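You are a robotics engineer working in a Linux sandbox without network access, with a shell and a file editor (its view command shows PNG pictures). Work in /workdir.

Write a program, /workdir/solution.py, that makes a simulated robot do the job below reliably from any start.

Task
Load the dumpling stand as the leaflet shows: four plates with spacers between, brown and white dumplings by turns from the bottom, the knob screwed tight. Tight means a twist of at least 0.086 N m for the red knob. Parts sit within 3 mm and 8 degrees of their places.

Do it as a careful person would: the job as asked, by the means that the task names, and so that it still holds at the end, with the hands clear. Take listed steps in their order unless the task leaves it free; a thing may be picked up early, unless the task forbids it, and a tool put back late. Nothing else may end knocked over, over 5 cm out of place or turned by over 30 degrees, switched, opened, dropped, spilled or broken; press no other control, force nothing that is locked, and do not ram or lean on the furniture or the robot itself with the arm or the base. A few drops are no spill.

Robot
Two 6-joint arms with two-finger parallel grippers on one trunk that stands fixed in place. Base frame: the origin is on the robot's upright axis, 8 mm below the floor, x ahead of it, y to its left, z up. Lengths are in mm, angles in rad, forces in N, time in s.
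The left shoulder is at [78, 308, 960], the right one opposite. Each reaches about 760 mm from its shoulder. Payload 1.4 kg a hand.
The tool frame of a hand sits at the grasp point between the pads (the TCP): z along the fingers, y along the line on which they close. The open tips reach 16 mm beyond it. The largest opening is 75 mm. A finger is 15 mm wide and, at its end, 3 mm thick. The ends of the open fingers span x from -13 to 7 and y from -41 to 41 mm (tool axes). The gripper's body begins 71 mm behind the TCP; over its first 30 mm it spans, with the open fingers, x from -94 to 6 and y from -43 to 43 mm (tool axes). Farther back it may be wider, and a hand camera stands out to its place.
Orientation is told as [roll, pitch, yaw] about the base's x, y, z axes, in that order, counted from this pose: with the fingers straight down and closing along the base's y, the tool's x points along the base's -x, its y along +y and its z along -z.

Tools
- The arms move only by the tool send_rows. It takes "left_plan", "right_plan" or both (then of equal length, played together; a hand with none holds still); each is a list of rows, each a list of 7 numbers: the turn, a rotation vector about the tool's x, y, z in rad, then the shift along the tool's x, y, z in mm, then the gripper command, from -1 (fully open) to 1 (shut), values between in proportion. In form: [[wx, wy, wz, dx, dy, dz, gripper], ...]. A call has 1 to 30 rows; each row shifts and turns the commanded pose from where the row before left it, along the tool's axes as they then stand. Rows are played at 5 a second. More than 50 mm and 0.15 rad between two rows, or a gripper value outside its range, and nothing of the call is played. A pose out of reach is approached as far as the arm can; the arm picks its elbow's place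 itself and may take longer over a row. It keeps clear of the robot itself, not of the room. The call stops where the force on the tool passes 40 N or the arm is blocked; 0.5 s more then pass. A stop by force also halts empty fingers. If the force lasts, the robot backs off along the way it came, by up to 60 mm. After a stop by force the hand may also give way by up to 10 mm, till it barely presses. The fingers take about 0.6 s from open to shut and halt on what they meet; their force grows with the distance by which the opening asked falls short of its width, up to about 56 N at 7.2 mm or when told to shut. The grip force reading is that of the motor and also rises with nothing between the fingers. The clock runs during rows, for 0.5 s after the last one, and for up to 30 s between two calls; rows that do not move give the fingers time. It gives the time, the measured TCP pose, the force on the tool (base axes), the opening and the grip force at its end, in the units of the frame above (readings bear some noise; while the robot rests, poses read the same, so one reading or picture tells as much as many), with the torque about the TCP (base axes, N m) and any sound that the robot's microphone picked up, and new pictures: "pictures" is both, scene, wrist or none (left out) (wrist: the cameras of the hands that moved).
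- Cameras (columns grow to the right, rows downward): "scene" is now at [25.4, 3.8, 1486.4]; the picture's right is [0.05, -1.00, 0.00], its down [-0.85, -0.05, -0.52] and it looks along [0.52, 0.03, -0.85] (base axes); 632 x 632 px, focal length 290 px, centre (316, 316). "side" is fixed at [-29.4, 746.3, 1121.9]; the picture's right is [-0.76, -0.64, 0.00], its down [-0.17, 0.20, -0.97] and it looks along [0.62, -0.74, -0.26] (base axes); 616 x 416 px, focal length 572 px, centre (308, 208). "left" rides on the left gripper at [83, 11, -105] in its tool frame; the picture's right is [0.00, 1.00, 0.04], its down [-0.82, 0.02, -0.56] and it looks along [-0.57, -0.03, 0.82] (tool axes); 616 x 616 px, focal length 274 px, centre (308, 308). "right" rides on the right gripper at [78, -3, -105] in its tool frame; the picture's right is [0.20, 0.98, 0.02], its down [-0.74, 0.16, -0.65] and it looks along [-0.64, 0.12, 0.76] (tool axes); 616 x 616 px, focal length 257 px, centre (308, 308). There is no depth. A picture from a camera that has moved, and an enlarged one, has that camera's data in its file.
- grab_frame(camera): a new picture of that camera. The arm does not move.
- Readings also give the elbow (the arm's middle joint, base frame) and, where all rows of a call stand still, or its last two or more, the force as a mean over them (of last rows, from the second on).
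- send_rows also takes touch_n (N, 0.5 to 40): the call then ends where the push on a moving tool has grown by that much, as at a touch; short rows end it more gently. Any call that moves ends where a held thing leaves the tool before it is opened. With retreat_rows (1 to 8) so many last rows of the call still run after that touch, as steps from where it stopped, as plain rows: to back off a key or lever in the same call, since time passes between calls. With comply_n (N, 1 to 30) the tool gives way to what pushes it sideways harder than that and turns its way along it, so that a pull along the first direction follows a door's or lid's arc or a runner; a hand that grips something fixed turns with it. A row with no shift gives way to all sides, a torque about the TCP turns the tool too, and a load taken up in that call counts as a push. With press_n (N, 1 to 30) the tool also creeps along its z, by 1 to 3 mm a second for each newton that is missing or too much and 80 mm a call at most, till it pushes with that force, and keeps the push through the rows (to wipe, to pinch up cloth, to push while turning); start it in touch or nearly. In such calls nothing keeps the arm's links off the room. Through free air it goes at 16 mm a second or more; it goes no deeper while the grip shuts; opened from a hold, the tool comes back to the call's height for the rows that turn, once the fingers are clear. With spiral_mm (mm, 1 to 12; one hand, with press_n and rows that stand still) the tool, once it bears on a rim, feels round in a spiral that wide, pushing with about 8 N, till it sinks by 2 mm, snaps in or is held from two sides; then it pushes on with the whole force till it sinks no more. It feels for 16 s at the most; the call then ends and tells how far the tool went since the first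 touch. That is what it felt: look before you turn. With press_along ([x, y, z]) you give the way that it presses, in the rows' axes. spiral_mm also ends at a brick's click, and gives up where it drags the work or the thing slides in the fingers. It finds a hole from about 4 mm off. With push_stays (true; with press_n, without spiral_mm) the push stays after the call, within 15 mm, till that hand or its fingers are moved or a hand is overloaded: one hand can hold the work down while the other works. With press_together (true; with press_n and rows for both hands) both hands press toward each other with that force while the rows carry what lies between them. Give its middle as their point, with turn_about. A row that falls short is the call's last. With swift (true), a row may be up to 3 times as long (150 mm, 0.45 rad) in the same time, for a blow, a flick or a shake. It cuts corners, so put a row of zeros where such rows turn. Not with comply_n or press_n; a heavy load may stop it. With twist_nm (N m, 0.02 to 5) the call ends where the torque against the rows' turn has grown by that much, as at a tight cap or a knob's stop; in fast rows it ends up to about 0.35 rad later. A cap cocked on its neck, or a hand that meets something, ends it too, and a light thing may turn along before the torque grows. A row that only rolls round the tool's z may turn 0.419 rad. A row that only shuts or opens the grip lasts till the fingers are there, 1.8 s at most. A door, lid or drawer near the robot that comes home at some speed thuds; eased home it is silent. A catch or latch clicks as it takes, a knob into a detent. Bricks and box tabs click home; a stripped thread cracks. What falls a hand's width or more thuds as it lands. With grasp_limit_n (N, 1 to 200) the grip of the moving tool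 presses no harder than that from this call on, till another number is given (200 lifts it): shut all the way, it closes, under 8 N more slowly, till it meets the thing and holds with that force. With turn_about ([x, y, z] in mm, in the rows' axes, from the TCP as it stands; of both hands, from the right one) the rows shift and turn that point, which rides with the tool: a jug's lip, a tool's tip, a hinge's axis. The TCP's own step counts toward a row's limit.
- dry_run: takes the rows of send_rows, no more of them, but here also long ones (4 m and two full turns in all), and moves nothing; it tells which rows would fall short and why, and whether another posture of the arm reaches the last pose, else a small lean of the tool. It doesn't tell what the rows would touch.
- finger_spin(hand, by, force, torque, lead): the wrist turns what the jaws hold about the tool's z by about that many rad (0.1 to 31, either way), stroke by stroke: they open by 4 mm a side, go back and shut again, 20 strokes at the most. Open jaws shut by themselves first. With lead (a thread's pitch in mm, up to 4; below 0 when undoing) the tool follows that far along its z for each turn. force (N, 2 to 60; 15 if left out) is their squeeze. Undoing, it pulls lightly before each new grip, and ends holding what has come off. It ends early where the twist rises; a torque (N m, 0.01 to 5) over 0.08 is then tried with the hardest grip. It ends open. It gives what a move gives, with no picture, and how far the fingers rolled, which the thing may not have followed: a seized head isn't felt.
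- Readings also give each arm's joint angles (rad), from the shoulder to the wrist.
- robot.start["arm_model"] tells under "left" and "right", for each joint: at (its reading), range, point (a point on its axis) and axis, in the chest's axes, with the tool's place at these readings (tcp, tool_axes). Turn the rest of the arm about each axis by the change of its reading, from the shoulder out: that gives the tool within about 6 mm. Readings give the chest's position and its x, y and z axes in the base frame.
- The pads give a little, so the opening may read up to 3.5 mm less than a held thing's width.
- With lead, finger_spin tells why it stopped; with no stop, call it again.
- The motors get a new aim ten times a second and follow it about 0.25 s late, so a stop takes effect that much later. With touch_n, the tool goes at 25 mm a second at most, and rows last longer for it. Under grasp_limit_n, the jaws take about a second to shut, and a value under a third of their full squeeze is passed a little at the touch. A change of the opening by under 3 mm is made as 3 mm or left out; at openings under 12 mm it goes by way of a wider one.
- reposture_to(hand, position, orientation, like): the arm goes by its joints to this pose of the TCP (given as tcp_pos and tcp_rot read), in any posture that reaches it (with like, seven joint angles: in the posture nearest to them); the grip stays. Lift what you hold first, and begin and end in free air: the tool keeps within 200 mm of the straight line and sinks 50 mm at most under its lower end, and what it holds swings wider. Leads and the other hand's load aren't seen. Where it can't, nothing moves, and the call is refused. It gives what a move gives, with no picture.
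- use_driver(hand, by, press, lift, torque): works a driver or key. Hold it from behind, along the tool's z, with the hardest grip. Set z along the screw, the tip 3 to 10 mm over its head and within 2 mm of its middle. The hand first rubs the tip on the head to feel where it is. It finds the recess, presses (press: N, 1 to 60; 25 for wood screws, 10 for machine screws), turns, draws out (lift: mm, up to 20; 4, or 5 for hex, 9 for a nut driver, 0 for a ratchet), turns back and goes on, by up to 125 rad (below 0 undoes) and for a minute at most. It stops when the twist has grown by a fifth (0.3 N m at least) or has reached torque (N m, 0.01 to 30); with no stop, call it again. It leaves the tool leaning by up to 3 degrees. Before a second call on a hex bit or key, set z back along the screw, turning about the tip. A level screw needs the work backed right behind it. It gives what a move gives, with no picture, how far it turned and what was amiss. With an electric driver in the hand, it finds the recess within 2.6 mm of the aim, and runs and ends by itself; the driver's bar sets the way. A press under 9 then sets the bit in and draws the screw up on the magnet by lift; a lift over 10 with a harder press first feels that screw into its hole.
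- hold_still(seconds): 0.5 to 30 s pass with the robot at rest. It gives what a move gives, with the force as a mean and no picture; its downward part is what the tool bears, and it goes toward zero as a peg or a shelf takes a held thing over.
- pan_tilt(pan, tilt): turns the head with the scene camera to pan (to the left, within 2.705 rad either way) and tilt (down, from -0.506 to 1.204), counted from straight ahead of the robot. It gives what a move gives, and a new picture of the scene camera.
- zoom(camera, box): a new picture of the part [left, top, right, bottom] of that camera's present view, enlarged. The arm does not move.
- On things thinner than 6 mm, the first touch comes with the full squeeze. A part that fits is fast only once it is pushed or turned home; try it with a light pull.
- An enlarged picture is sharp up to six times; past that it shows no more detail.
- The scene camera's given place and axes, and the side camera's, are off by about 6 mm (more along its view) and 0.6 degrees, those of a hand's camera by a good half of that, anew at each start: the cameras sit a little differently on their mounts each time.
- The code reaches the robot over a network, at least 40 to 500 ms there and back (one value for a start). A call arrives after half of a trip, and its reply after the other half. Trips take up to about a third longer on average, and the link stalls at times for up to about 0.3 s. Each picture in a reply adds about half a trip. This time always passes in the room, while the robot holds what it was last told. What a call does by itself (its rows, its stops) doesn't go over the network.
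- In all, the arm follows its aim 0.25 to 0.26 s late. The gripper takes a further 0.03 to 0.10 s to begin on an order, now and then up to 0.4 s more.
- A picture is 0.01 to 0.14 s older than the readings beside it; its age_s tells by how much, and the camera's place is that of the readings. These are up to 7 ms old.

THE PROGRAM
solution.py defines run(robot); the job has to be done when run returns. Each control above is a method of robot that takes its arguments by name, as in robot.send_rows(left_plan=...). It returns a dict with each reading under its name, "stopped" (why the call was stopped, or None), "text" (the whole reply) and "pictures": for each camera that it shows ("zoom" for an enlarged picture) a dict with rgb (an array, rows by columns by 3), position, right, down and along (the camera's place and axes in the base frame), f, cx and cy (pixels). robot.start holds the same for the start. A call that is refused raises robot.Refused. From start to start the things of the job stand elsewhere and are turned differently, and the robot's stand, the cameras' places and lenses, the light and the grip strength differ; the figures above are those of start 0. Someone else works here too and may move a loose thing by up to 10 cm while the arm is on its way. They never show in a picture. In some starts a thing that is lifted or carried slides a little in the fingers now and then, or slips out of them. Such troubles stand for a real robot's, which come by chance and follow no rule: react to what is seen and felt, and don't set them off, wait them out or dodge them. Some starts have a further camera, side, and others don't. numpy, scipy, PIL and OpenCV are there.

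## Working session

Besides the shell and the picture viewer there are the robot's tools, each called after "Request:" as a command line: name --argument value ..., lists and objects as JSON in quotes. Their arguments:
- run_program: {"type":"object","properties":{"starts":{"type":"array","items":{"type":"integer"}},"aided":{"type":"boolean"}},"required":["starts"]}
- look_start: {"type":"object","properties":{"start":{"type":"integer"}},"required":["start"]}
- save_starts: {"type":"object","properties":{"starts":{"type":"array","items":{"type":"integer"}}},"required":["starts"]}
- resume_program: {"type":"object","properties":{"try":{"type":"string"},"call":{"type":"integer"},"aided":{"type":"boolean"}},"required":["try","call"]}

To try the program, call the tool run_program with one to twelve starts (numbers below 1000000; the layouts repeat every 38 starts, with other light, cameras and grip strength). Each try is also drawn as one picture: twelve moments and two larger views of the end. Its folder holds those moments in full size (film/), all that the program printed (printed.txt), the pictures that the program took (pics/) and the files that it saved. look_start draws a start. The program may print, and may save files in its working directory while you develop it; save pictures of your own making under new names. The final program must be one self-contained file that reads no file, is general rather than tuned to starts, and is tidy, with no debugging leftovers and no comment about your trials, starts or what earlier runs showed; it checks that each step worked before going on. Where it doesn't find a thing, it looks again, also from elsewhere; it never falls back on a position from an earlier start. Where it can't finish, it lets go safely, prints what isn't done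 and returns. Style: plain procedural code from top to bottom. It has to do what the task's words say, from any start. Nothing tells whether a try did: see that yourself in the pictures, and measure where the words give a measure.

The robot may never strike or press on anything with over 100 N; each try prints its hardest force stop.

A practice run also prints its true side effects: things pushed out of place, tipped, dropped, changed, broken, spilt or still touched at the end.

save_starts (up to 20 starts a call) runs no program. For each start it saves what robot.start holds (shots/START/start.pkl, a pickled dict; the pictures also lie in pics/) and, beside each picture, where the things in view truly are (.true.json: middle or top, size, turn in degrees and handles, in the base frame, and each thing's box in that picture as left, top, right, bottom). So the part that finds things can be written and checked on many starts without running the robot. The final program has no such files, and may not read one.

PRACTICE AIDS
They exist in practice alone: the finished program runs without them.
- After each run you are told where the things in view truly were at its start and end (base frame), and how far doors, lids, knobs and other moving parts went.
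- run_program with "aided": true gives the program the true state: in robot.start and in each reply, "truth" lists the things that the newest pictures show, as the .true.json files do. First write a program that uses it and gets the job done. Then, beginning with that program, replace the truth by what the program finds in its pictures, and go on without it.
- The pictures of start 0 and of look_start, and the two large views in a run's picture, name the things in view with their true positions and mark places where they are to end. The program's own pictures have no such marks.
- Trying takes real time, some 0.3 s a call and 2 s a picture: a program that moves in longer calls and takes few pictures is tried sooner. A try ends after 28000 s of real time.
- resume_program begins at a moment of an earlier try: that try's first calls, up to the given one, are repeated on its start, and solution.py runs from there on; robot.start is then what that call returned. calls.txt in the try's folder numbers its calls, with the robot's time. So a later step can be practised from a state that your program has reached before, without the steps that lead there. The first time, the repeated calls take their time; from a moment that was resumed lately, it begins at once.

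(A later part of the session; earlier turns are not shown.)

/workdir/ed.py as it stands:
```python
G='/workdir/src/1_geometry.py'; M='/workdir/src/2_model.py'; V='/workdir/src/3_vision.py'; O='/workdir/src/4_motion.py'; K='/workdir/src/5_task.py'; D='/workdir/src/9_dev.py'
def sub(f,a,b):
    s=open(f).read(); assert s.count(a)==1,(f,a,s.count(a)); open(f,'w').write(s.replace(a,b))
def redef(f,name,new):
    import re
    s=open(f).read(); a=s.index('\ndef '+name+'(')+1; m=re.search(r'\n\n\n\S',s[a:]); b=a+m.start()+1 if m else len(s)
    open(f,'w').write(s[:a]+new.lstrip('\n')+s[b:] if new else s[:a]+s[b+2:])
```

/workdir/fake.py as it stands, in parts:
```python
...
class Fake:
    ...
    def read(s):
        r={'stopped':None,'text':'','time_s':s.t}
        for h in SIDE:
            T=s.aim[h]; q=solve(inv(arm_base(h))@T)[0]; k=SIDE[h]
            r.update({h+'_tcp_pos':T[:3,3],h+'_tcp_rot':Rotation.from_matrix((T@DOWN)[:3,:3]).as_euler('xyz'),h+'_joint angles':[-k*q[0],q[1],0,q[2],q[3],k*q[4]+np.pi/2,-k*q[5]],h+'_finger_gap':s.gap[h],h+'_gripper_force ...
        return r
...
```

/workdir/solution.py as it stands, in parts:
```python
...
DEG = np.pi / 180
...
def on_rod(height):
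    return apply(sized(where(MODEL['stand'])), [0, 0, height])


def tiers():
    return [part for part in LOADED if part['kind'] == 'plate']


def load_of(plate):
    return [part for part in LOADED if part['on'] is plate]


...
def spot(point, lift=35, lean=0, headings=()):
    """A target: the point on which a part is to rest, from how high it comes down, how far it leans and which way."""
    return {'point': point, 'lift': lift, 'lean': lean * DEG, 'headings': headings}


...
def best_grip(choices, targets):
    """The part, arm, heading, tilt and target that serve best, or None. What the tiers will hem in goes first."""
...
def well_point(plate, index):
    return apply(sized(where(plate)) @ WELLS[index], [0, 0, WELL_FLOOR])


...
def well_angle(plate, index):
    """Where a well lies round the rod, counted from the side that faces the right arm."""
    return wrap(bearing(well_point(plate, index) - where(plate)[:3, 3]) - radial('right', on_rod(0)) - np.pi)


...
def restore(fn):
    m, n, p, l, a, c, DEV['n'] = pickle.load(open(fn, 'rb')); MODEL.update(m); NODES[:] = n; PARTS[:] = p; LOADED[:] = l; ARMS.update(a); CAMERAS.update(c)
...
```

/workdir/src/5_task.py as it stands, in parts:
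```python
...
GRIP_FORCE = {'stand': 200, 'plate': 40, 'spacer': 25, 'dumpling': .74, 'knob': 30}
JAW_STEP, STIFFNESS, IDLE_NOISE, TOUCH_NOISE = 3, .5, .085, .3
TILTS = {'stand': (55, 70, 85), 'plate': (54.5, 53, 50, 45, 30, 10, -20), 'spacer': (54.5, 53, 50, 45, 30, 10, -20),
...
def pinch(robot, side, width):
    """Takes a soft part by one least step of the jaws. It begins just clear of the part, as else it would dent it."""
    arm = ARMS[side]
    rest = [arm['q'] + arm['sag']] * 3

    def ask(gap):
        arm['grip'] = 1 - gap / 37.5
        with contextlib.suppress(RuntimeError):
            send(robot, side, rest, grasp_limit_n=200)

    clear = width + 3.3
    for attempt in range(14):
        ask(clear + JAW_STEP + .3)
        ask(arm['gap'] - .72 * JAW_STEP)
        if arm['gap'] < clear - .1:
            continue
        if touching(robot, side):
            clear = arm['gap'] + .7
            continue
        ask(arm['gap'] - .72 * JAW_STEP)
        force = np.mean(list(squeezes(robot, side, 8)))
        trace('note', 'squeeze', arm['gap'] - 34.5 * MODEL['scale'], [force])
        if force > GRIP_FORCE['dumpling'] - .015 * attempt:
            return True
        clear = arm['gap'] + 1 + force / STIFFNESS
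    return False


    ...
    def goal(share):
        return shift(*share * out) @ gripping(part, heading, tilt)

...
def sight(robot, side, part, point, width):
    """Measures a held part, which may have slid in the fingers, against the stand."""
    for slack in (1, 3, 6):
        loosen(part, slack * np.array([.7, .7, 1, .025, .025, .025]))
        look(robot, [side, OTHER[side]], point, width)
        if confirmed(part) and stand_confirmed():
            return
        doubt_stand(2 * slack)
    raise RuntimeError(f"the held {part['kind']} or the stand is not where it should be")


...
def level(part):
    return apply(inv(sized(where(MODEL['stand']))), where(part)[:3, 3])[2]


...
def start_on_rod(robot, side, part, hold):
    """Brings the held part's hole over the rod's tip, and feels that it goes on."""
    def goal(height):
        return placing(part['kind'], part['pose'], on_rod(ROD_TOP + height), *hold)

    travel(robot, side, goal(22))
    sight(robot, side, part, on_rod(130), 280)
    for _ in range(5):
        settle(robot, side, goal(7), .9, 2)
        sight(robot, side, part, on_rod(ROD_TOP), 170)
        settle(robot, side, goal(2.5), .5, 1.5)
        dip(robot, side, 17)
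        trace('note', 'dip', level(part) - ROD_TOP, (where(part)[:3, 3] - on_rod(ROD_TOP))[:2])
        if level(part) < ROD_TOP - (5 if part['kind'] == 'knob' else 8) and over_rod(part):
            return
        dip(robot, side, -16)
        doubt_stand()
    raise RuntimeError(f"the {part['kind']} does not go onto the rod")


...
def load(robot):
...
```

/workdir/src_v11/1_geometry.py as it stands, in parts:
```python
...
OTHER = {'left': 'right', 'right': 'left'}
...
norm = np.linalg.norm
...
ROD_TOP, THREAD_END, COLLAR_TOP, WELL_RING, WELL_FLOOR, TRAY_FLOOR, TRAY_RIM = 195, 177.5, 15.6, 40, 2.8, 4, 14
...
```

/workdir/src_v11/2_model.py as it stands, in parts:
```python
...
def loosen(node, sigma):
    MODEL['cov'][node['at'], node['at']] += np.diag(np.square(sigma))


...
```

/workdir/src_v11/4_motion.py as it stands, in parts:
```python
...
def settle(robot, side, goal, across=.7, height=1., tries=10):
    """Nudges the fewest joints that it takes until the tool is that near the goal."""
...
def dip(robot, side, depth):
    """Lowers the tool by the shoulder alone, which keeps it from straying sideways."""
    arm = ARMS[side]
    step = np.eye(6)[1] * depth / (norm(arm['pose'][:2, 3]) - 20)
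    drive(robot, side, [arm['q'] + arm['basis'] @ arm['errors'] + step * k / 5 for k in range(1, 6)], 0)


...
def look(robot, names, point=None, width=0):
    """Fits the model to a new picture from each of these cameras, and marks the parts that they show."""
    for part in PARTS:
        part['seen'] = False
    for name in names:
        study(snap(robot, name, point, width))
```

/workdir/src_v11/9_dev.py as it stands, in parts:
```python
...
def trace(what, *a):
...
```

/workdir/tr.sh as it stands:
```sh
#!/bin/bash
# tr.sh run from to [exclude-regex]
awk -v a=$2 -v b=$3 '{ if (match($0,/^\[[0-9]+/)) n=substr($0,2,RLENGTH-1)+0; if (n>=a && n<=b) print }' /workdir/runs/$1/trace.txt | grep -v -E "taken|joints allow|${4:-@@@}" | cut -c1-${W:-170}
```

```bash
cd /workdir && cat > /tmp/ht.py <<'E'
import pickle,sys,numpy as np
log=pickle.load(open('runs/%s/log.pkl'%sys.argv[1],'rb'))
st=None
for i,(n,k,r) in enumerate(log[:int(sys.argv[3])]):
    T=r.get('truth') or []
    for t in T:
        if t['name']=='stand foot': st=np.array(t['centre'])
    if i+1<int(sys.argv[2]): continue
    s=' '.join('%s(%d %d %d T%d Y%d)'%(t['name'].split()[1][:2],*t['centre'],t['tilt'],t['yaw']) for t in sorted(T,key=lambda t:(t['name'],t['centre'][1])) if np.hypot(*(np.array(t['centre'])-st)[:2])<60 and t['centre'][2]>float(sys.argv[4]) and t['centre'][2]<float(sys.argv[5]))
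    print(i+1,n[:4],'%.1f'%r.get('time_s',0),s,[x for x in r['text'].split('\n') if 'sound' in x.lower() or 'heard' in x.lower()] or '')
E
python3 /tmp/ht.py 065_start127 338 384 0 2000 | cut -c1-200
```

```text
338 send 549.9 sp(565 -112 832 T1 Y-156) du(559 -150 787 T0 Y-43) du(601 -97 787 T0 Y115) du(535 -87 787 T0 Y5) fo(565 -111 843 T0 Y-9) pl(565 -111 778 T0 Y-129) 
339 send 553.1 sp(565 -111 802 T1 Y-156) du(559 -150 787 T0 Y-43) du(601 -97 787 T0 Y115) du(535 -87 787 T0 Y5) fo(565 -111 843 T0 Y-9) pl(565 -111 778 T0 Y-129) 
340 send 554.1 sp(565 -111 802 T1 Y-156) du(559 -150 787 T0 Y-43) du(601 -97 787 T0 Y115) du(535 -87 787 T0 Y5) fo(565 -111 843 T0 Y-9) pl(565 -111 778 T0 Y-129) 
341 send 555.8 sp(565 -111 800 T0 Y-156) du(559 -150 787 T0 Y-43) du(601 -97 787 T0 Y115) du(535 -87 787 T0 Y5) fo(565 -111 843 T0 Y-9) pl(565 -111 778 T0 Y-129) 
342 send 558.8 sp(565 -111 800 T0 Y-156) du(559 -150 787 T0 Y-43) du(601 -97 787 T0 Y115) du(535 -87 787 T0 Y5) fo(565 -111 843 T0 Y-9) pl(565 -111 778 T0 Y-129) 
343 send 562.7 sp(565 -111 800 T0 Y-156) du(559 -150 787 T0 Y-43) du(601 -97 787 T0 Y115) du(535 -87 787 T0 Y5) fo(565 -111 843 T0 Y-9) pl(565 -111 778 T0 Y-129) 
344 zoom 0.0 sp(565 -111 800 T0 Y-156) du(559 -150 787 T0 Y-43) du(601 -97 787 T0 Y115) du(535 -87 787 T0 Y5) fo(565 -111 843 T0 Y-9) pl(565 -111 778 T0 Y-129) 
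345 zoom 0.0 sp(565 -111 800 T0 Y-156) du(559 -150 787 T0 Y-43) du(601 -97 787 T0 Y115) du(535 -87 787 T0 Y5) fo(565 -111 843 T0 Y-9) pl(565 -111 778 T0 Y-129) 
346 repo 565.0 sp(565 -111 800 T0 Y-156) du(559 -150 787 T0 Y-43) du(601 -97 787 T0 Y115) du(535 -87 787 T0 Y5) fo(565 -111 843 T0 Y-9) pl(565 -111 778 T0 Y-129) 
347 repo 566.1 sp(565 -111 800 T0 Y-156) du(559 -150 787 T0 Y-43) du(601 -97 787 T0 Y115) du(535 -87 787 T0 Y5) fo(565 -111 843 T0 Y-9) pl(565 -111 778 T0 Y-129) 
348 send 572.3 sp(565 -111 800 T0 Y-156) du(559 -150 787 T0 Y-43) du(601 -97 787 T0 Y115) du(535 -87 787 T0 Y5) fo(565 -111 843 T0 Y-9) pl(565 -111 778 T0 Y-129) 
349 grab 0.0 sp(565 -111 800 T0 Y-156) du(559 -150 787 T0 Y-43) du(601 -97 787 T0 Y115) du(535 -87 787 T0 Y5) fo(565 -111 843 T0 Y-9) pl(565 -111 778 T0 Y-129) 
350 send 574.9 sp(565 -111 800 T0 Y-156) du(559 -150 787 T0 Y-43) du(601 -97 787 T0 Y115) du(535 -87 787 T0 Y5) fo(565 -111 843 T0 Y-9) pl(565 -111 778 T0 Y-129) 
351 send 576.1 sp(565 -111 800 T0 Y-156) du(559 -150 787 T0 Y-43) du(601 -97 787 T0 Y115) du(535 -87 787 T0 Y5) fo(565 -111 843 T0 Y-9) pl(565 -111 778 T0 Y-129) 
352 send 578.1 sp(565 -111 800 T0 Y-156) du(559 -150 787 T0 Y-43) du(601 -97 787 T0 Y115) du(535 -87 787 T0 Y5) fo(565 -111 843 T0 Y-9) pl(565 -111 778 T0 Y-129) 
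353 grab 0.0 sp(565 -111 800 T0 Y-156) du(559 -150 787 T0 Y-43) du(601 -97 787 T0 Y115) du(535 -87 787 T0 Y5) fo(565 -111 843 T0 Y-9) pl(565 -111 778 T0 Y-129) 
354 send 579.9 sp(565 -111 800 T0 Y-156) du(559 -150 787 T0 Y-43) du(601 -97 787 T0 Y115) du(535 -87 787 T0 Y5) fo(565 -111 843 T0 Y-9) pl(565 -111 778 T0 Y-129) 
355 send 581.1 sp(565 -111 800 T0 Y-156) du(559 -150 787 T0 Y-43) du(601 -97 787 T0 Y115) du(535 -87 787 T0 Y5) fo(565 -111 843 T0 Y-9) pl(565 -111 778 T0 Y-129) 
356 send 582.1 sp(565 -111 800 T0 Y-156) du(559 -150 787 T0 Y-43) du(601 -97 787 T0 Y115) du(535 -87 787 T0 Y5) fo(565 -111 843 T0 Y-9) pl(565 -111 778 T0 Y-129) 
357 send 584.0 sp(565 -111 800 T0 Y-156) du(559 -150 787 T0 Y-43) du(601 -97 787 T0 Y115) du(535 -87 787 T0 Y5) fo(565 -111 843 T0 Y-9) pl(565 -111 778 T0 Y-129) 
358 send 586.0 sp(565 -111 800 T0 Y-156) du(559 -150 787 T0 Y-43) du(601 -97 787 T0 Y115) du(535 -87 787 T0 Y5) fo(565 -111 843 T0 Y-9) pl(565 -111 778 T0 Y-129) 
359 grab 0.0 sp(565 -111 800 T0 Y-156) du(559 -150 787 T0 Y-43) du(601 -97 787 T0 Y115) du(535 -87 787 T0 Y5) fo(565 -111 843 T0 Y-9) pl(565 -111 778 T0 Y-129) 
360 send 593.7 sp(565 -111 800 T0 Y-156) du(559 -150 787 T0 Y-43) du(601 -97 787 T0 Y115) du(535 -87 787 T0 Y5) fo(565 -111 843 T0 Y-9) pl(565 -111 778 T0 Y-129) 
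361 zoom 0.0 sp(565 -111 800 T0 Y-156) du(559 -150 787 T0 Y-43) du(601 -97 787 T0 Y115) du(535 -87 787 T0 Y5) fo(565 -111 843 T0 Y-9) pl(565 -111 778 T0 Y-129) 
362 zoom 0.0 sp(565 -111 800 T0 Y-156) du(559 -150 787 T0 Y-43) du(601 -97 787 T0 Y115) du(535 -87 787 T0 Y5) fo(565 -111 843 T0 Y-9) pl(565 -111 778 T0 Y-129) 
363 send 596.0 sp(565 -111 800 T0 Y-156) du(559 -150 787 T0 Y-43) du(601 -97 787 T0 Y115) du(535 -87 787 T0 Y5) fo(565 -111 843 T0 Y-9) pl(565 -111 778 T0 Y-129) 
364 send 597.3 sp(565 -111 800 T0 Y-156) du(559 -150 787 T0 Y-43) du(601 -97 787 T0 Y115) du(535 -87 787 T0 Y5) fo(565 -111 843 T0 Y-9) pl(565 -111 778 T0 Y-129) 
365 send 598.5 sp(565 -111 800 T0 Y-156) du(559 -150 787 T0 Y-43) du(601 -97 787 T0 Y115) du(535 -87 787 T0 Y5) fo(565 -111 843 T0 Y-9) pl(565 -111 778 T0 Y-129) 
366 send 599.7 sp(565 -111 800 T0 Y-156) du(559 -150 787 T0 Y-43) du(601 -97 787 T0 Y115) du(535 -87 787 T0 Y5) fo(565 -111 843 T0 Y-9) pl(565 -111 778 T0 Y-129) 
367 zoom 0.0 sp(565 -111 800 T0 Y-156) du(559 -150 787 T0 Y-43) du(601 -97 787 T0 Y115) du(535 -87 787 T0 Y5) fo(565 -111 843 T0 Y-9) pl(565 -111 778 T0 Y-129) 
368 zoom 0.0 sp(565 -111 800 T0 Y-156) du(559 -150 787 T0 Y-43) du(601 -97 787 T0 Y115) du(535 -87 787 T0 Y5) fo(565 -111 843 T0 Y-9) pl(565 -111 778 T0 Y-129) 
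369 send 602.1 sp(565 -111 800 T0 Y-156) du(559 -150 787 T0 Y-43) du(601 -97 787 T0 Y115) du(535 -87 787 T0 Y5) fo(565 -111 843 T0 Y-9) pl(565 -111 778 T0 Y-129) 
370 send 603.3 sp(565 -111 800 T0 Y49) du(560 -147 787 T0 Y-47) du(601 -99 787 T0 Y115) du(538 -84 788 T3 Y7) fo(565 -111 843 T0 Y-9) pl(565 -111 778 T0 Y-130) 
371 send 604.5 sp(565 -111 800 T0 Y49) du(560 -147 787 T0 Y-47) du(601 -99 787 T0 Y115) du(538 -84 788 T3 Y7) fo(565 -111 843 T0 Y-9) pl(565 -111 778 T0 Y-130) 
372 send 605.7 sp(565 -111 800 T0 Y49) du(560 -147 787 T0 Y-47) du(601 -99 787 T0 Y115) du(538 -84 788 T3 Y7) fo(565 -111 843 T0 Y-9) pl(565 -111 778 T0 Y-130) 
373 send 607.7 sp(565 -111 800 T0 Y49) du(560 -147 787 T0 Y-47) du(601 -99 787 T0 Y115) du(538 -84 788 T3 Y7) fo(565 -111 843 T0 Y-9) pl(565 -111 778 T0 Y-130) 
374 send 609.8 sp(565 -111 800 T0 Y49) du(560 -147 787 T0 Y-47) du(601 -99 787 T0 Y115) du(538 -84 788 T3 Y7) fo(565 -111 843 T0 Y-9) pl(565 -111 778 T0 Y-130) 
375 send 612.4 sp(565 -111 800 T0 Y49) du(560 -147 787 T0 Y-47) du(601 -99 787 T0 Y115) du(538 -84 787 T2 Y7) fo(565 -111 843 T0 Y-9) pl(565 -111 778 T0 Y-130) 
376 send 615.2 sp(565 -111 800 T0 Y49) du(560 -147 787 T0 Y-47) du(601 -99 787 T0 Y115) du(538 -84 787 T2 Y7) fo(565 -111 843 T0 Y-9) pl(565 -111 778 T0 Y-130) 
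377 send 618.0 sp(565 -111 800 T0 Y49) du(560 -147 787 T0 Y-47) du(601 -99 787 T0 Y115) du(538 -84 787 T2 Y7) fo(565 -111 843 T0 Y-9) pl(565 -111 778 T0 Y-130) 
378 send 620.7 sp(565 -111 800 T0 Y49) du(560 -147 787 T0 Y-47) du(601 -99 787 T0 Y115) du(538 -84 787 T2 Y7) fo(565 -111 843 T0 Y-9) pl(565 -111 778 T0 Y-130) 
379 send 621.7 sp(565 -111 800 T0 Y49) du(560 -147 787 T0 Y-47) du(601 -99 787 T0 Y115) du(538 -84 787 T2 Y7) fo(565 -111 843 T0 Y-9) pl(565 -111 778 T0 Y-130) 
380 send 623.5 sp(565 -111 800 T0 Y49) du(560 -147 787 T0 Y-47) du(601 -99 787 T0 Y115) du(538 -84 787 T2 Y7) fo(565 -111 843 T0 Y-9) pl(565 -111 778 T0 Y-130) 
381 send 626.5 sp(565 -111 800 T0 Y49) du(560 -147 787 T0 Y-47) du(601 -99 787 T0 Y115) du(538 -84 787 T2 Y7) fo(565 -111 843 T0 Y-9) pl(565 -111 778 T0 Y-130) 
382 send 630.2 sp(565 -111 800 T0 Y49) du(560 -147 787 T0 Y-47) du(601 -99 787 T0 Y115) du(538 -84 787 T2 Y7) fo(565 -111 843 T0 Y-9) pl(565 -111 778 T0 Y-130) 
383 zoom 0.0 sp(565 -111 800 T0 Y49) du(560 -147 787 T0 Y-47) du(601 -99 787 T0 Y115) du(538 -84 787 T2 Y7) fo(565 -111 843 T0 Y-9) pl(565 -111 778 T0 Y-130) 
384 zoom 0.0 sp(565 -111 800 T0 Y49) du(560 -147 787 T0 Y-47) du(601 -99 787 T0 Y115) du(538 -84 787 T2 Y7) fo(565 -111 843 T0 Y-9) pl(565 -111 778 T0 Y-130) 
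```

```bash
cd /workdir && python3 - <<'E'
import pickle
log=pickle.load(open('runs/065_start127/log.pkl','rb'))
for i in range(362,374):
    n,k,r=log[i]
    if 'left_tcp_pos' in r: print(i+1,r['left_tcp_pos'],r['left_tcp_rot'],r['left_ft_force'])
E
cat > /tmp/jp.py <<'E'
import pickle,glob,sys,numpy as np
for pre in sys.argv[1:]:
  for d in sorted(glob.glob(f'runs/{pre}*')):
    try: log=pickle.load(open(d+'/log.pkl','rb'))
    except Exception: continue
    L=[l for l in open(d+'/trace.txt') if ' look ' in l or ' settle ' in l]
    ctx=[(int(l[1:].split()[0]),[w for w in l.split() if '<' in w][0]) for l in L]
    prev=[];st=None;out=[]
    for i,(n,k,r) in enumerate(log):
        T=r.get('truth') or []
        for t in T:
            if t['name']=='stand foot': st=t
        if st is None or not T: continue
        on=[t for t in T if np.hypot(*(np.subtract(t['centre'],st['centre']))[:2])<3 and 'spacer' in t['name']]
        for t in on:
            for p,pst in prev:
                if abs(p['centre'][2]-t['centre'][2])<=1:
                    dy=(t['yaw']-p['yaw']-st['yaw']+pst+180)%360-180
                    if abs(dy)>25: out.append((i+1,int(dy),int(t['centre'][2]-st['centre'][2]),[c for j,c in ctx if j<=i][-1]))
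        prev=[(t,st['yaw']) for t in on]
    if out: print(d[5:],len(out),out[:4])
E
python3 /tmp/jp.py 044 050 054 059 060 062 065 | cut -c1-220; python3 jumps.py 050 054 059 060 062 | awk -F'end' '{gsub(/[\[\]]/,"",$2); split($2,a," "); if (a[1]*a[1]+a[2]*a[2]>5) print}' | cut -c1-150
```

```text
363 [552.2, -106.0, 980.0] [-0.194, -0.979, -0.511] [2.2, -1.4, -0.7]
364 [553.9, -107.4, 980.6] [-0.195, -0.993, -0.508] [2.4, -1.8, -0.5]
365 [553.9, -107.3, 980.5] [-0.204, -0.993, -0.499] [0.0, -0.8, -0.2]
366 [553.6, -107.6, 980.4] [-0.201, -0.993, -0.501] [-0.6, 0.7, -1.6]
369 [555.2, -108.3, 981.5] [-0.204, -1.002, -0.499] [-0.1, 0.3, -0.5]
370 [553.8, -106.8, 973.3] [-0.195, -0.99, -0.51] [1.4, -1.9, -0.3]
371 [554.7, -107.0, 975.2] [-0.197, -0.995, -0.506] [1.6, -1.2, 0.0]
372 [554.5, -107.0, 979.4] [-0.199, -1.002, -0.505] [2.8, -2.8, -0.4]
373 [554.9, -106.6, 962.0] [-0.191, -0.974, -0.511] [-0.9, -0.2, -0.5]
374 [553.5, -108.2, 945.3] [-0.199, -0.993, -0.501] [3.3, -2.3, -0.5]
050_start20 (1, 1) call [707. 710.] step 12 [ 0.5 -0.6] [-1.2 -2.3]   -1.3 -2.4
050_start20 (2, 0) call [709. 760.] step 12 [ 1.  -0.2] [1.1 2. ]   1.6 2.4
050_start22 (2, 1) call [969. 972.] step 13 [-0.6  3.1] [-2.2 -0.6]   -2.4  0.2
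050_start53 (1, 2) call [388. 451.] step 7 [ 0.2 -0.1] [-2.6 -1.7]   -2.4 -1.5
050_start53 (3, 2) call [1097. 1145.] step 18 [ 0.3 -0.4] [-2.6 -1.7]   -2.2 -1.7
054_start62 (1, 0) call [554. 570.] step 8 [1.4 1.6] [-0.8  2.8]   -1.8  1.7
059_start90 (3, 2) call [1791. 1798.] step 18 [-0.9 -0.2] [-1.1  2.6]   -2.3  1.4
062_start136 (3, 0) call [1747. 1749.] step 20 [ 0.4 -0.7] [-2.3 -2. ]   -2.7 -2.1Traceback (most recent call last):
  File "/tmp/jp.py", line 7, in <module>
    ctx=[(int(l[1:].split()[0]),[w for w in l.split() if '<' in w][0]) for l in L]
                                ~~~~~~~~~~~~~~~~~~~~~~~~~~~~~~~~~~^^^
IndexError: list index out of range
```

```bash
cd /workdir && sed -i "s/if ' look ' in l or ' settle ' in l\]/if (' look ' in l or ' settle ' in l) and '<' in l]/" /tmp/jp.py; python3 /tmp/jp.py 044 050 054 059 060 062 065 | cut -c1-220; sed -n '/^def settle/,/^def [a-r]/p;/^def drive/,/^def [a-ce-z]/p' src/4_motion.py
```

```text
044_start55 1 [(646, -31, 2, 'turn_plate<present_well')]
044_start56 1 [(1063, -49, 47, 'turn_plate<present_well')]
050_start20 1 [(445, -27, -43, 'turn_plate<present_well')]
054_start25 1 [(754, -58, 2, 'turn_plate<present_well')]
054_start63 1 [(760, -38, 2, 'turn_plate<present_well')]
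059_start79 1 [(683, -72, 1, 'turn_plate<present_well')]
059_start90 3 [(1119, -27, 2, 'turn_plate<take_back'), (1121, -81, 2, 'turn_plate<take_back'), (1631, -39, 47, 'turn_plate<present_well')]
059_start99 2 [(764, -29, 1, 'turn_plate<present_well'), (766, -34, 1, 'turn_plate<present_well')]
060_start80 1 [(436, -30, -42, 'turn_plate<present_well')]
060_start86 1 [(1089, -32, 44, 'turn_plate<present_well')]
060_start90 1 [(473, -68, -43, 'turn_plate<present_well')]
060_start99 1 [(1093, -68, 46, 'turn_plate<present_well')]
062_start116 1 [(1022, -60, 47, 'turn_plate<present_well')]
065_start117 1 [(1178, -44, 46, 'turn_plate<present_well')]
065_start127 1 [(370, -155, -43, 'sight<start_on_rod')]
065_start135 1 [(814, -67, 2, 'turn_plate<present_well')]
def drive(robot, side, targets, learn=.3, push=0, **options):
    """Moves through true joint angles, aiming ahead by the joints' friction, the load and a push downward."""
    arm = ARMS[side]
    push -= (STAND_WEIGHT + PART_WEIGHT * len(LOADED)) * carries_stand(side)
    offset = arm['basis'] @ arm['errors']
    reached, ways, aims = arm['q'] + offset, np.zeros(6), []
    for target in targets:
        moving = abs(target - reached) > 2e-4
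        ways = np.where(moving, np.sign(target - reached), ways)
        reached = np.where(moving, target, reached)
        motor = reached - offset + np.eye(6)[0] * abs(ways[0]) * (ways[0] + arm['play']) * GEAR_PLAY
        frames = chain(reached)
        torques = -push * frames[6][2, :3] @ jacobian(frames)[:3]
        aims.append(motor + arm['sag'] + ways * arm['friction'] + torques / STIFFNESS)
    reply = send(robot, side, aims + aims[-1:], **options)
    short = (motor - arm['q']) * np.where(ways == 0, 2 * (abs(motor - arm['q']) > .003), 1)
    lesson = learn * np.clip(short, -.01, .01)
    arm['sag'] = np.clip(arm['sag'] + lesson, -.04, .04)
    arm['friction'] = np.clip(arm['friction'] + ways * lesson / 5, .5 * FRICTION, 2 * FRICTION)
    trace('drive', side, len(targets), ways, short, arm['sag'], arm['friction'])
    return reply


def follow(robot, side, path, **options):
def settle(robot, side, goal, across=.7, height=1., tries=10):
    """Nudges the fewest joints that it takes until the tool is that near the goal."""
    arm = ARMS[side]
    weight = np.kron(np.eye(2), goal[:3, :3]) / np.array([across, across, height, .015, .015, .04])[:, None]
    for attempt in range(tries):
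        miss = weight @ vector(inv(where(arm)) @ goal)
        if norm(miss) < 1.2 + attempt / 10:
            break
        J = weight @ jacobian(arm['frames'])
        options = []
        for use in itertools.product((0, 1), repeat=6):
            step = np.linalg.lstsq(J * use, miss, rcond=None)[0] * use
            options.append((norm(miss - J @ step) ** 2 + norm(J * JERK * use) ** 2, step))
        step = min(options[1:], key=lambda option: option[0])[1]
        drive(robot, side, [arm['q'] + arm['basis'] @ arm['errors'] + step], .5)
    trace('settle', side, attempt, (goal - where(arm))[:3, 3])
    return norm((goal - where(arm))[:3, 3])


def dip(robot, side, depth):
```

```bash
cd /workdir && cat > /tmp/e.py <<'E'
from ed import *
sub(K,"JAW_STEP, STIFFNESS, IDLE","JAW_STEP, DOUGH_SPRING, IDLE")
sub(K,"force / STIFFNESS","force / DOUGH_SPRING")
sub(K,"settle(robot, side, goal(7), .9, 2)","settle(robot, side, goal(8), .9, 2)")
sub(K,"settle(robot, side, goal(2.5), .5, 1.5)\n        dip(robot, side, 17)","settle(robot, side, goal(6), .5, 2)\n        dip(robot, side, level(part) - ROD_TOP + 14.5)")
E
PYTHONPATH=. python3 /tmp/e.py; python3 -c "
from PIL import Image
fs=['runs/065_start115/o%04d.jpg'%i for i in (527,529,530,587)]
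ims=[Image.open(f).convert('RGB').resize((560,560)) for f in fs]
W=Image.new('RGB',(1120,1120))
for i,m in enumerate(ims): W.paste(m,((i%2)*560,(i//2)*560))
W.save('/tmp/a.png')
"; grep -h "NOTE dip" runs/06[25]*/trace.txt | sed -e 's/[][]/ /g' | awk '{n++; if ($5>-5) f++; d=sqrt($6*$6+$7*$7); s+=d} END{print n,f,s/n}'
```

```text
205 10 0.949788
```

View /tmp/a.png

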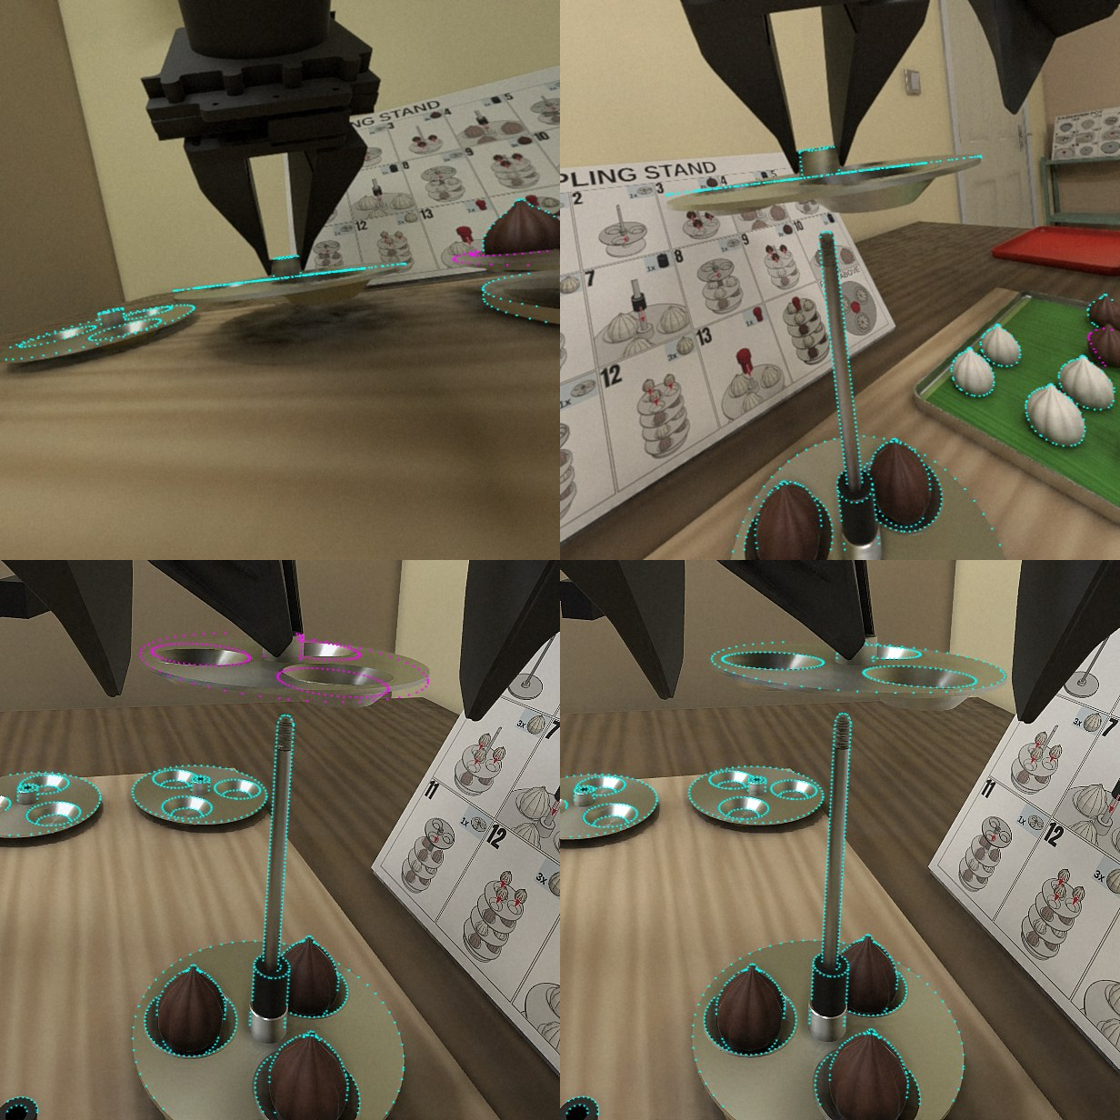

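```bash
cd /workdir && cat > /tmp/e.py <<'E'
from ed import *
sub(K,"""    for slack in (1, 3, 6):
        loosen(part, slack * np.array([.7, .7, 1, .025, .025, .025]))
        look(robot, [side, OTHER[side]], point, width)""","""    for slack, first in ((1, side), (3, OTHER[side]), (6, side)):
        loosen(part, slack * np.array([.7, .7, 1, .025, .025, .025]))
        look(robot, [first, OTHER[first]], point, width)""")
E
PYTHONPATH=. python3 /tmp/e.py
cat > /tmp/kj.py <<'E'
import pickle,glob,sys,numpy as np
for pre in sys.argv[1:]:
  for d in sorted(glob.glob(f'runs/{pre}*')):
    log=pickle.load(open(d+'/log.pkl','rb'))
    k0=[int(l[1:].split()[0]) for l in open(d+'/trace.txt') if 'STEP 19 knob' in l]
    if not k0: continue
    H={};out=[];st=None
    for i,(n,k,r) in enumerate(log):
        T=r.get('truth') or []
        for t in T:
            if t['name']=='stand foot': st=t
        if i<k0[0]: continue
        big=0
        for p in [t for t in T if 'plate' in t['name']]:
            s=max(p['size'][:2])/138; c=np.array(p['centre'])
            for t in T:
                v=np.array(t['centre'])-c
                if 'dumpling' in t['name'] and 6<v[2]<13:
                    b=np.degrees(np.arctan2(v[1],v[0])); a=(b-p['yaw']-30+60)%120-60
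                    key=(round((c[2]-st['centre'][2]+70*s)/46/s),round((b-p['yaw']-30)/120)%3); val=np.array((np.hypot(*v[:2])-40*s,np.radians(a)*40*s))
                    h=H.setdefault(key,[]); h.append((i,*val,(t['yaw']-p['yaw'])%360))
    for key,h in H.items():
        h=np.array(h)
        for j in range(1,len(h)):
            dy=abs((h[j,3]-h[j-1,3]+180)%360-180); dp=np.linalg.norm(h[j,1:3]-h[j-1,1:3])
            if (dp>2.3 or dy>2.5):
                i=int(h[j,0]); n,k,r=log[i]; s='right' if 'right_plan' in k else 'left'
                out.append('%s %d-%d d%.1f y%d rows%d gap%.0f'%(key,h[j-1,0]+1-len(log),i+1-len(log),dp,dy,len(k.get(s+'_plan',[])),r.get(s+'_finger_gap',0)))
    print(d[5:],len(log),' | '.join(out[:5]))
E
python3 /tmp/kj.py 060 062 065 | cut -c1-230
```

```text
060_start101 1454 
060_start78 1343 
060_start80 1403 
060_start81 1476 
060_start82 1407 
060_start85 1418 
060_start86 1550 
060_start87 1378 
060_start90 1513 (3, 1) -19--18 d3.3 y1 rows5 gap29
060_start91 1443 
060_start93 1312 
060_start99 1510 
062_start114 1858 
062_start116 1492 
062_start118 1513 
062_start120 1531 
062_start122 1751 
062_start124 1608 
062_start126 1688 
062_start128 1605 
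062_start132 1582 
062_start136 1800 (3, 0) -51--50 d2.9 y1 rows5 gap29
062_start140 1759 
062_start86 1721 
065_start115 1994 
065_start117 1640 
065_start119 1612 
065_start121 1882 
065_start123 1669 (3, 1) -94--93 d4.0 y0 rows3 gap38
065_start125 1721 (2, 2) -168--167 d2.3 y3 rows5 gap29
065_start127 1543 (3, 1) -26--25 d2.1 y3 rows5 gap29
065_start129 1601 
065_start131 1639 (3, 0) -208--207 d2.8 y2 rows5 gap29
065_start133 1780 
065_start135 1663 
065_start137 1862 
```

```bash
cd /workdir && for a in "065_start125 1548 1557" "065_start127 1514 1521" "062_start136 1746 1753" "060_start90 1491 1498"; do set -- $a; echo == $a; W=150 ./tr.sh $1 $2 $3 "settle|seek|look|TRUTH (wh|br|bl|stea)" | sed -e 's/TRUTH //; s/\.0,/,/g; s/NOTE //; s/  */ /g' ; done;  python3 /tmp/ht.py 065_start125 1552 1555 0 2000 | cut -c1-700
```

```text
== 065_start125 1548 1557
[1548 2335s] knob turned 67.41 along -0.03 level 178.33 lean 0.03 M [-0.06, -0.19, 0.05]
[1549 2337s] drive right 4 [ 1 -1 1 -1 -1 1] [ 2.4 3.4 -9.2 8.4 -0.3 -0.8] F [-0.6, -0.7, 8.7] gap 28.60
[1550 2337s] knob turned 52.41 along 0.12 level 178.36 lean 0.01 M [-0.07, -0.09, 0.01]
[1551 2340s] drive right 4 [ 1 -1 1 -1 -1 1] [ 2.5 2.7 -5.6 2.7 -0.4 2.9] F [-0.4, -0.4, 8.7] gap 28.60
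[1552 2340s] knob turned 37.41 along 0.31 level 178.33 lean 0.07 M [0.01, -0.11, 0.06]
[1553 2342s] drive right 4 [ 1 -1 1 -1 -1 1] [ 4.9 5.5 -9.8 6.4 -9.8 8.9] F [-1.3, -1.4, 7.4] gap 28.60
[1554 2342s] knob turned 22.41 along -0.08 level 178.19 lean 0.02 M [-0.01, -0.09, 0.14]
[1555 2345s] stand foot (540, -95, 836, 0, -98.0)
[1555 2345s] drive right 4 [ 1 1 -1 1 -1 1] [ 2. 1.8 -2.3 0.5 -6.3 12.8] F [-4.1, -2.1, 7.4] gap 28.60
[1556 2345s] knob turned 7.41 along 0.22 level 178.14 lean 0.22 M [0, -0.2, 0.12]
[1557 2347s] stand foot (540, -95, 836, 1, -98.0)
[1557 2347s] drive right 4 [ 1 1 -1 1 -1 1] [-0.5 -5. 9.7 -8.1 -2.6 12.4] F [-4, -1.7, 8.2] gap 28.60
== 065_start127 1514 1521
[1514 2413s] knob turned 5.39 along 0.48 level 178.02 lean 0.11 M [0.06, -0.11, 0.05]
[1515 2416s] drive right 4 [ 1 1 -1 1 -1 1] [-0.8 -1.6 -1.4 2. 1.7 4.4] F [-3.8, -2.8, 7.4] gap 29.20
[1516 2416s] knob turned -9.61 along 0.18 level 177.99 lean 0.12 M [0.07, -0.12, 0.14]
[1517 2418s] drive right 4 [ 1 1 -1 1 -1 1] [ 0.2 4.3 -12.5 14.2 -3.9 15.4] F [-2.7, -2.1, 6.2] gap 29.20
[1518 2418s] knob turned -24.61 along 0.27 level 178.02 lean 0.12 M [-0.04, 0.07, 0.11]
[1519 2421s] drive right 4 [ 1 1 -1 1 -1 1] [ 0. 6.5 -16.3 14.7 -4.4 19.1] F [-1.9, -2.5, 5.5] gap 29.20
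[1520 2421s] knob turned -39.61 along 0.22 level 177.96 lean 0.10 M [-0.06, 0.16, 0.18]
[1521 2423s] stand foot (565, -111, 843, 0, -10.0)
== 062_start136 1746 1753
[1746 2304s] knob turned -7.54 along 0.05 level 177.81 lean 0.05 M [-0.03, 0.13, 0.04]
[1747 2306s] drive left 4 [ 1 -1 1 -1 -1 1] [ 0.3 1.6 -5.9 -1.6 0.2 1.4] F [-0.9, 0.1, 6.8] gap 29.40
[1748 2306s] knob turned -22.54 along 0.21 level 177.87 lean 0.06 M [-0.02, 0.05, 0.09]
[1749 2308s] drive left 4 [ 1 1 -1 1 -1 1] [ 3.7 -2.1 1.1 -9.8 -11.9 4.5] F [-4.8, 1.9, 5.5] gap 29.40
[1750 2308s] knob turned -37.54 along 0.25 level 177.94 lean 0.20 M [-0.13, -0.08, 0.01]
[1751 2310s] drive left 4 [ 1 1 -1 1 -1 1] [ 0.7 -4.1 4.8 -14.3 -6.1 2.2] F [-4, 2.2, 5.9] gap 29.40
[1752 2310s] knob turned -52.54 along 0.02 level 177.88 lean 0.21 M [-0.11, -0.05, 0.03]
[1753 2312s] drive left 4 [ 1 1 -1 1 -1 1] [ 0.5 2.5 -7.5 0.6 -13.6 12.9] F [-3.8, 0.6, 5.6] gap 29.40
== 060_start90 1491 1498
[1491 2101s] knob turned 74.22 along 0.06 level 178.32 lean 0.05 M [-0.09, 0.03, 0.04]
[1492 2104s] drive right 4 [ 1 -1 1 -1 -1 1] [ 0.2 -0. -4.4 5.6 2.3 -2.1] F [2.2, 0.7, 5.2] gap 29.10
[1493 2104s] knob turned 59.22 along 0.30 level 178.35 lean 0.02 M [-0.01, 0.16, 0.03]
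[1494 2106s] drive right 4 [ 1 -1 1 -1 -1 1] [ 1.2 -2.5 -0.6 0.6 -3.1 4.1] F [0.9, 0.2, 7.1] gap 29.10
[1495 2106s] knob turned 44.22 along 0.21 level 178.32 lean 0.04 M [-0.02, -0.01, 0.02]
[1496 2108s] drive right 4 [ 1 -1 1 -1 -1 1] [ 4.7 -1. -4.6 4.8 -13.6 12.3] F [-0.3, -0.4, 7.5] gap 29.10
[1497 2108s] knob turned 29.22 along 0.09 level 178.29 lean 0.04 M [-0.07, -0.01, 0.09]
[1498 2110s] drive right 4 [ 1 1 -1 1 -1 1] [ 4. -4.7 -1.7 4. -16. 16.3] F [-2.9, -3.2, 7.0] gap 29.10
1552 send 2339.8 sp(540 -96 881 T0 Y-146) sp(540 -95 793 T0 Y109) sp(540 -95 837 T0 Y137) du(536 -134 780 T0 Y-102) du(535 -133 868 T0 Y-109) du(574 -82 780 T0 Y-21) du(575 -79 868 T0 Y-56) du(510 -74 780 T0 Y-127) du(509 -73 868 T0 Y-50) fo(540 -96 836 T0 Y-98) pl(540 -96 771 T0 Y-6) pl(540 -95 815 T0 Y-126) pl(540 -95 859 T0 Y113) du(536 -134 912 T0 Y162) du(575 -80 824 T0 Y-66) du(574 -79 912 T0 Y6) 
1553 zoom 0.0 sp(540 -96 881 T0 Y-146) sp(540 -95 793 T0 Y109) sp(540 -95 837 T0 Y137) du(536 -134 780 T0 Y-102) du(535 -133 868 T0 Y-109) du(574 -82 780 T0 Y-21) du(575 -79 868 T0 Y-56) du(510 -74 780 T0 Y-127) du(509 -73 868 T0 Y-50) fo(540 -96 836 T0 Y-98) pl(540 -96 771 T0 Y-6) pl(540 -95 815 T0 Y-126) pl(540 -95 859 T0 Y113) du(536 -134 912 T0 Y162) du(575 -80 824 T0 Y-66) du(574 -79 912 T0 Y6) 
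1554 send 2342.3 sp(540 -96 837 T0 Y137) sp(539 -96 881 T0 Y-146) sp(540 -95 793 T0 Y109) du(536 -134 868 T0 Y-111) du(537 -134 780 T0 Y-101) du(575 -82 781 T0 Y-21) du(573 -79 868 T0 Y-53) du(510 -74 780 T0 Y-127) du(509 -73 868 T0 Y-50) fo(540 -96 836 T0 Y-98) pl(539 -96 815 T0 Y-126) pl(540 -96 859 T0 Y113) pl(540 -96 771 T0 Y-6) du(533 -136 912 T0 Y157) du(571 -81 912 T0 Y4) du(576 -81 824 T0 Y-66) 
1555 zoom 0.0 sp(540 -96 837 T0 Y137) sp(539 -96 881 T0 Y-146) sp(540 -95 793 T0 Y109) du(536 -134 868 T0 Y-111) du(537 -134 780 T0 Y-101) du(575 -82 781 T0 Y-21) du(573 -79 868 T0 Y-53) du(510 -74 780 T0 Y-127) du(509 -73 868 T0 Y-50) fo(540 -96 836 T0 Y-98) pl(539 -96 815 T0 Y-126) pl(540 -96 859 T0 Y113) pl(540 -96 771 T0 Y-6) du(533 -136 912 T0 Y157) du(571 -81 912 T0 Y4) du(576 -81 824 T0 Y-66) 
```

```bash
cd /workdir && ./mk.sh && cat src/9_dev.py | sed -n 30,61p | cut -c1-220; cat > /tmp/rc.py <<'E'
import glob,pickle,sys,os
os.chdir('/tmp')
exec(open('/workdir/solution.py').read())
trace=lambda *a:None
for d in sorted(glob.glob('/workdir/runs/065_*')):
    c=[int(l[1:].split()[0]) for l in open(d+'/trace.txt') if 'STEP 20 [' in l][0]
    state=pickle.load(open(d+'/c%04d.pkl'%c,'rb'))
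    print(type(state), len(state)); break
E
python3 /tmp/rc.py
```

```text
    elif what == 'plan': b = a[1]; say('PLAN', float(a[0]), *([nm(b[0]), middle(b[0]).round(), b[1], np.degrees(b[2:4]).round(), b[4]['point'].round(), b[4].get('lean', '')] if b else []))
    elif what == 'axis':
        if DEV['n'] > 8 or a[2] > a[1]: say('axis', nm(a[0]), float(a[1]), float(a[2]), round(lean_of(a[3]) / DEG), round(bearing(a[3][:3, 2]) / DEG), middle(a[0]).round())
    elif what == 'note': say('NOTE', *a)
    elif what == 'seek': DEV['fits'] = []; say('seek', nm(a[0]), np.array(a[1]) if len(a[1]) < 20 else (np.argmax(a[1]), np.sort(a[1])[-4:]))
    elif what == 'candidate':
        if a[2] and (DEV['n'] > 8 or a[0]['state'] != 'loose' or lean_of(a[0]['pose']) > .3): say('FOUND' if a[0]['state'] == 'loose' else 'cand', nm(a[0]), float(a[1]), middle(a[0]).round(), 'lean', lean_of(a[0]['pose']
        DEV['fits'] = []
    elif what == 'step': say('STEP', *a, [(nm(p), round(float(p['doubts']), 1)) for p in known_parts() if p['doubts'] > .9]); pickle.dump(state(), open(f"c{DEV['n']:04d}.pkl", 'wb'))
class Proxy:
    def __init__(s, robot): s.r = robot; s.start = robot.start; s.Refused = robot.Refused; s.truth = {}; s.keep('start', {}, robot.start)
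    def keep(s, name, kw, r):
        for p in (r.get('pictures') or {}).values(): p['n'] = DEV['n']
        DEV['log'].append((name, kw, {k: ({c: {a: b for a, b in p.items() if a != 'rgb'} for c, p in v.items()} if k == 'pictures' else v) for k, v in r.items()}))
        if 'time_s' in r: DEV['t'] = r['time_s']; DEV['last'] = r
        extra = [l for l in r['text'].split('\n') if l and not l.startswith(('left_', 'right_', 'time_s', 'chest', 'head')) and 'times; it has' not in l and l != 'taken' and 'joints allow' not in l]
        if extra and name != 'start': say('TEXT', name, extra)
        for i, t in enumerate(r.get('truth') or []):
            v = (*t['centre'], t.get('tilt'), t.get('yaw')); old = s.truth.setdefault(t['name'], set())
            if v not in old and name != 'start' and (DEV['n'] > 30 or t['name'] == 'stand foot'): say('TRUTH', t['name'], v)
            old.add(v)
    def __getattr__(s, name):
        def call(**kw):
            r = getattr(s.r, name)(**kw); DEV['n'] += 1; s.keep(name, kw, r); return r
        return call
_run = run
def run(robot):
    try:
        if RESUME: MODEL['vacant'] = []; restore(RESUME); robot = Proxy(robot); load(robot); withdraw(robot)
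        else: _run(Proxy(robot))
    except BaseException: say(traceback.format_exc()); print(traceback.format_exc().splitlines()[-1])
    finally: pickle.dump(DEV['log'], open('log.pkl', 'wb')); say('END', len(LOADED), 'cpu', time.process_time())
<class 'tuple'> 7
```

```bash
cd /workdir && cat > /tmp/rc.py <<'E'
import glob,pickle,sys,os
os.chdir('/tmp')
exec(open('/workdir/solution.py').read())
trace=lambda *a:None
for d in sorted(glob.glob('/workdir/runs/065_*')):
    c=[int(l[1:].split()[0]) for l in open(d+'/trace.txt') if 'STEP 20 [' in l][0]
    restore(d+'/c%04d.pkl'%c)
    plate=tiers()[-1]; out=[]
    for part in load_of(plate):
        g=best_grip([part],[spot(well_point(plate,part['well']))])
        out.append('%d:%s'%(well_angle(plate,part['well'])/DEG, '%s%d'%(g[1][0],g[3]/DEG) if g else '--'))
    print(d[-12:],on_rod(0).round()[:2],out)
E
python3 /tmp/rc.py
```

```text
065_start115 [530. 121.] ['164:l40', '-75:l55', '44:r55']
065_start117 [584. 117.] ['162:l55', '-77:l55', '42:l55']
065_start119 [541. 135.] ['169:l45', '-70:l55', '49:l55']
065_start121 [603. -20.] ['168:r55', '-71:l55', '48:r55']
065_start123 [529. -28.] ['163:r50', '-76:r55', '43:r55']
065_start125 [542. -97.] ['174:r55', '-65:r55', '54:r55']
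065_start127 [ 554. -115.] ['170:r45', '-69:l55', '50:r55']
065_start129 [589. -52.] ['140:r55', '-99:l55', '20:r55']
065_start131 [448. -45.] ['171:r40', '-68:r55', '51:r55']
065_start133 [506.  63.] ['155:l40', '-84:l55', '35:r55']
065_start135 [526. -90.] ['159:r40', '-80:l55', '39:r55']
065_start137 [527. -90.] ['170:r40', '-69:l55', '50:r55']
```

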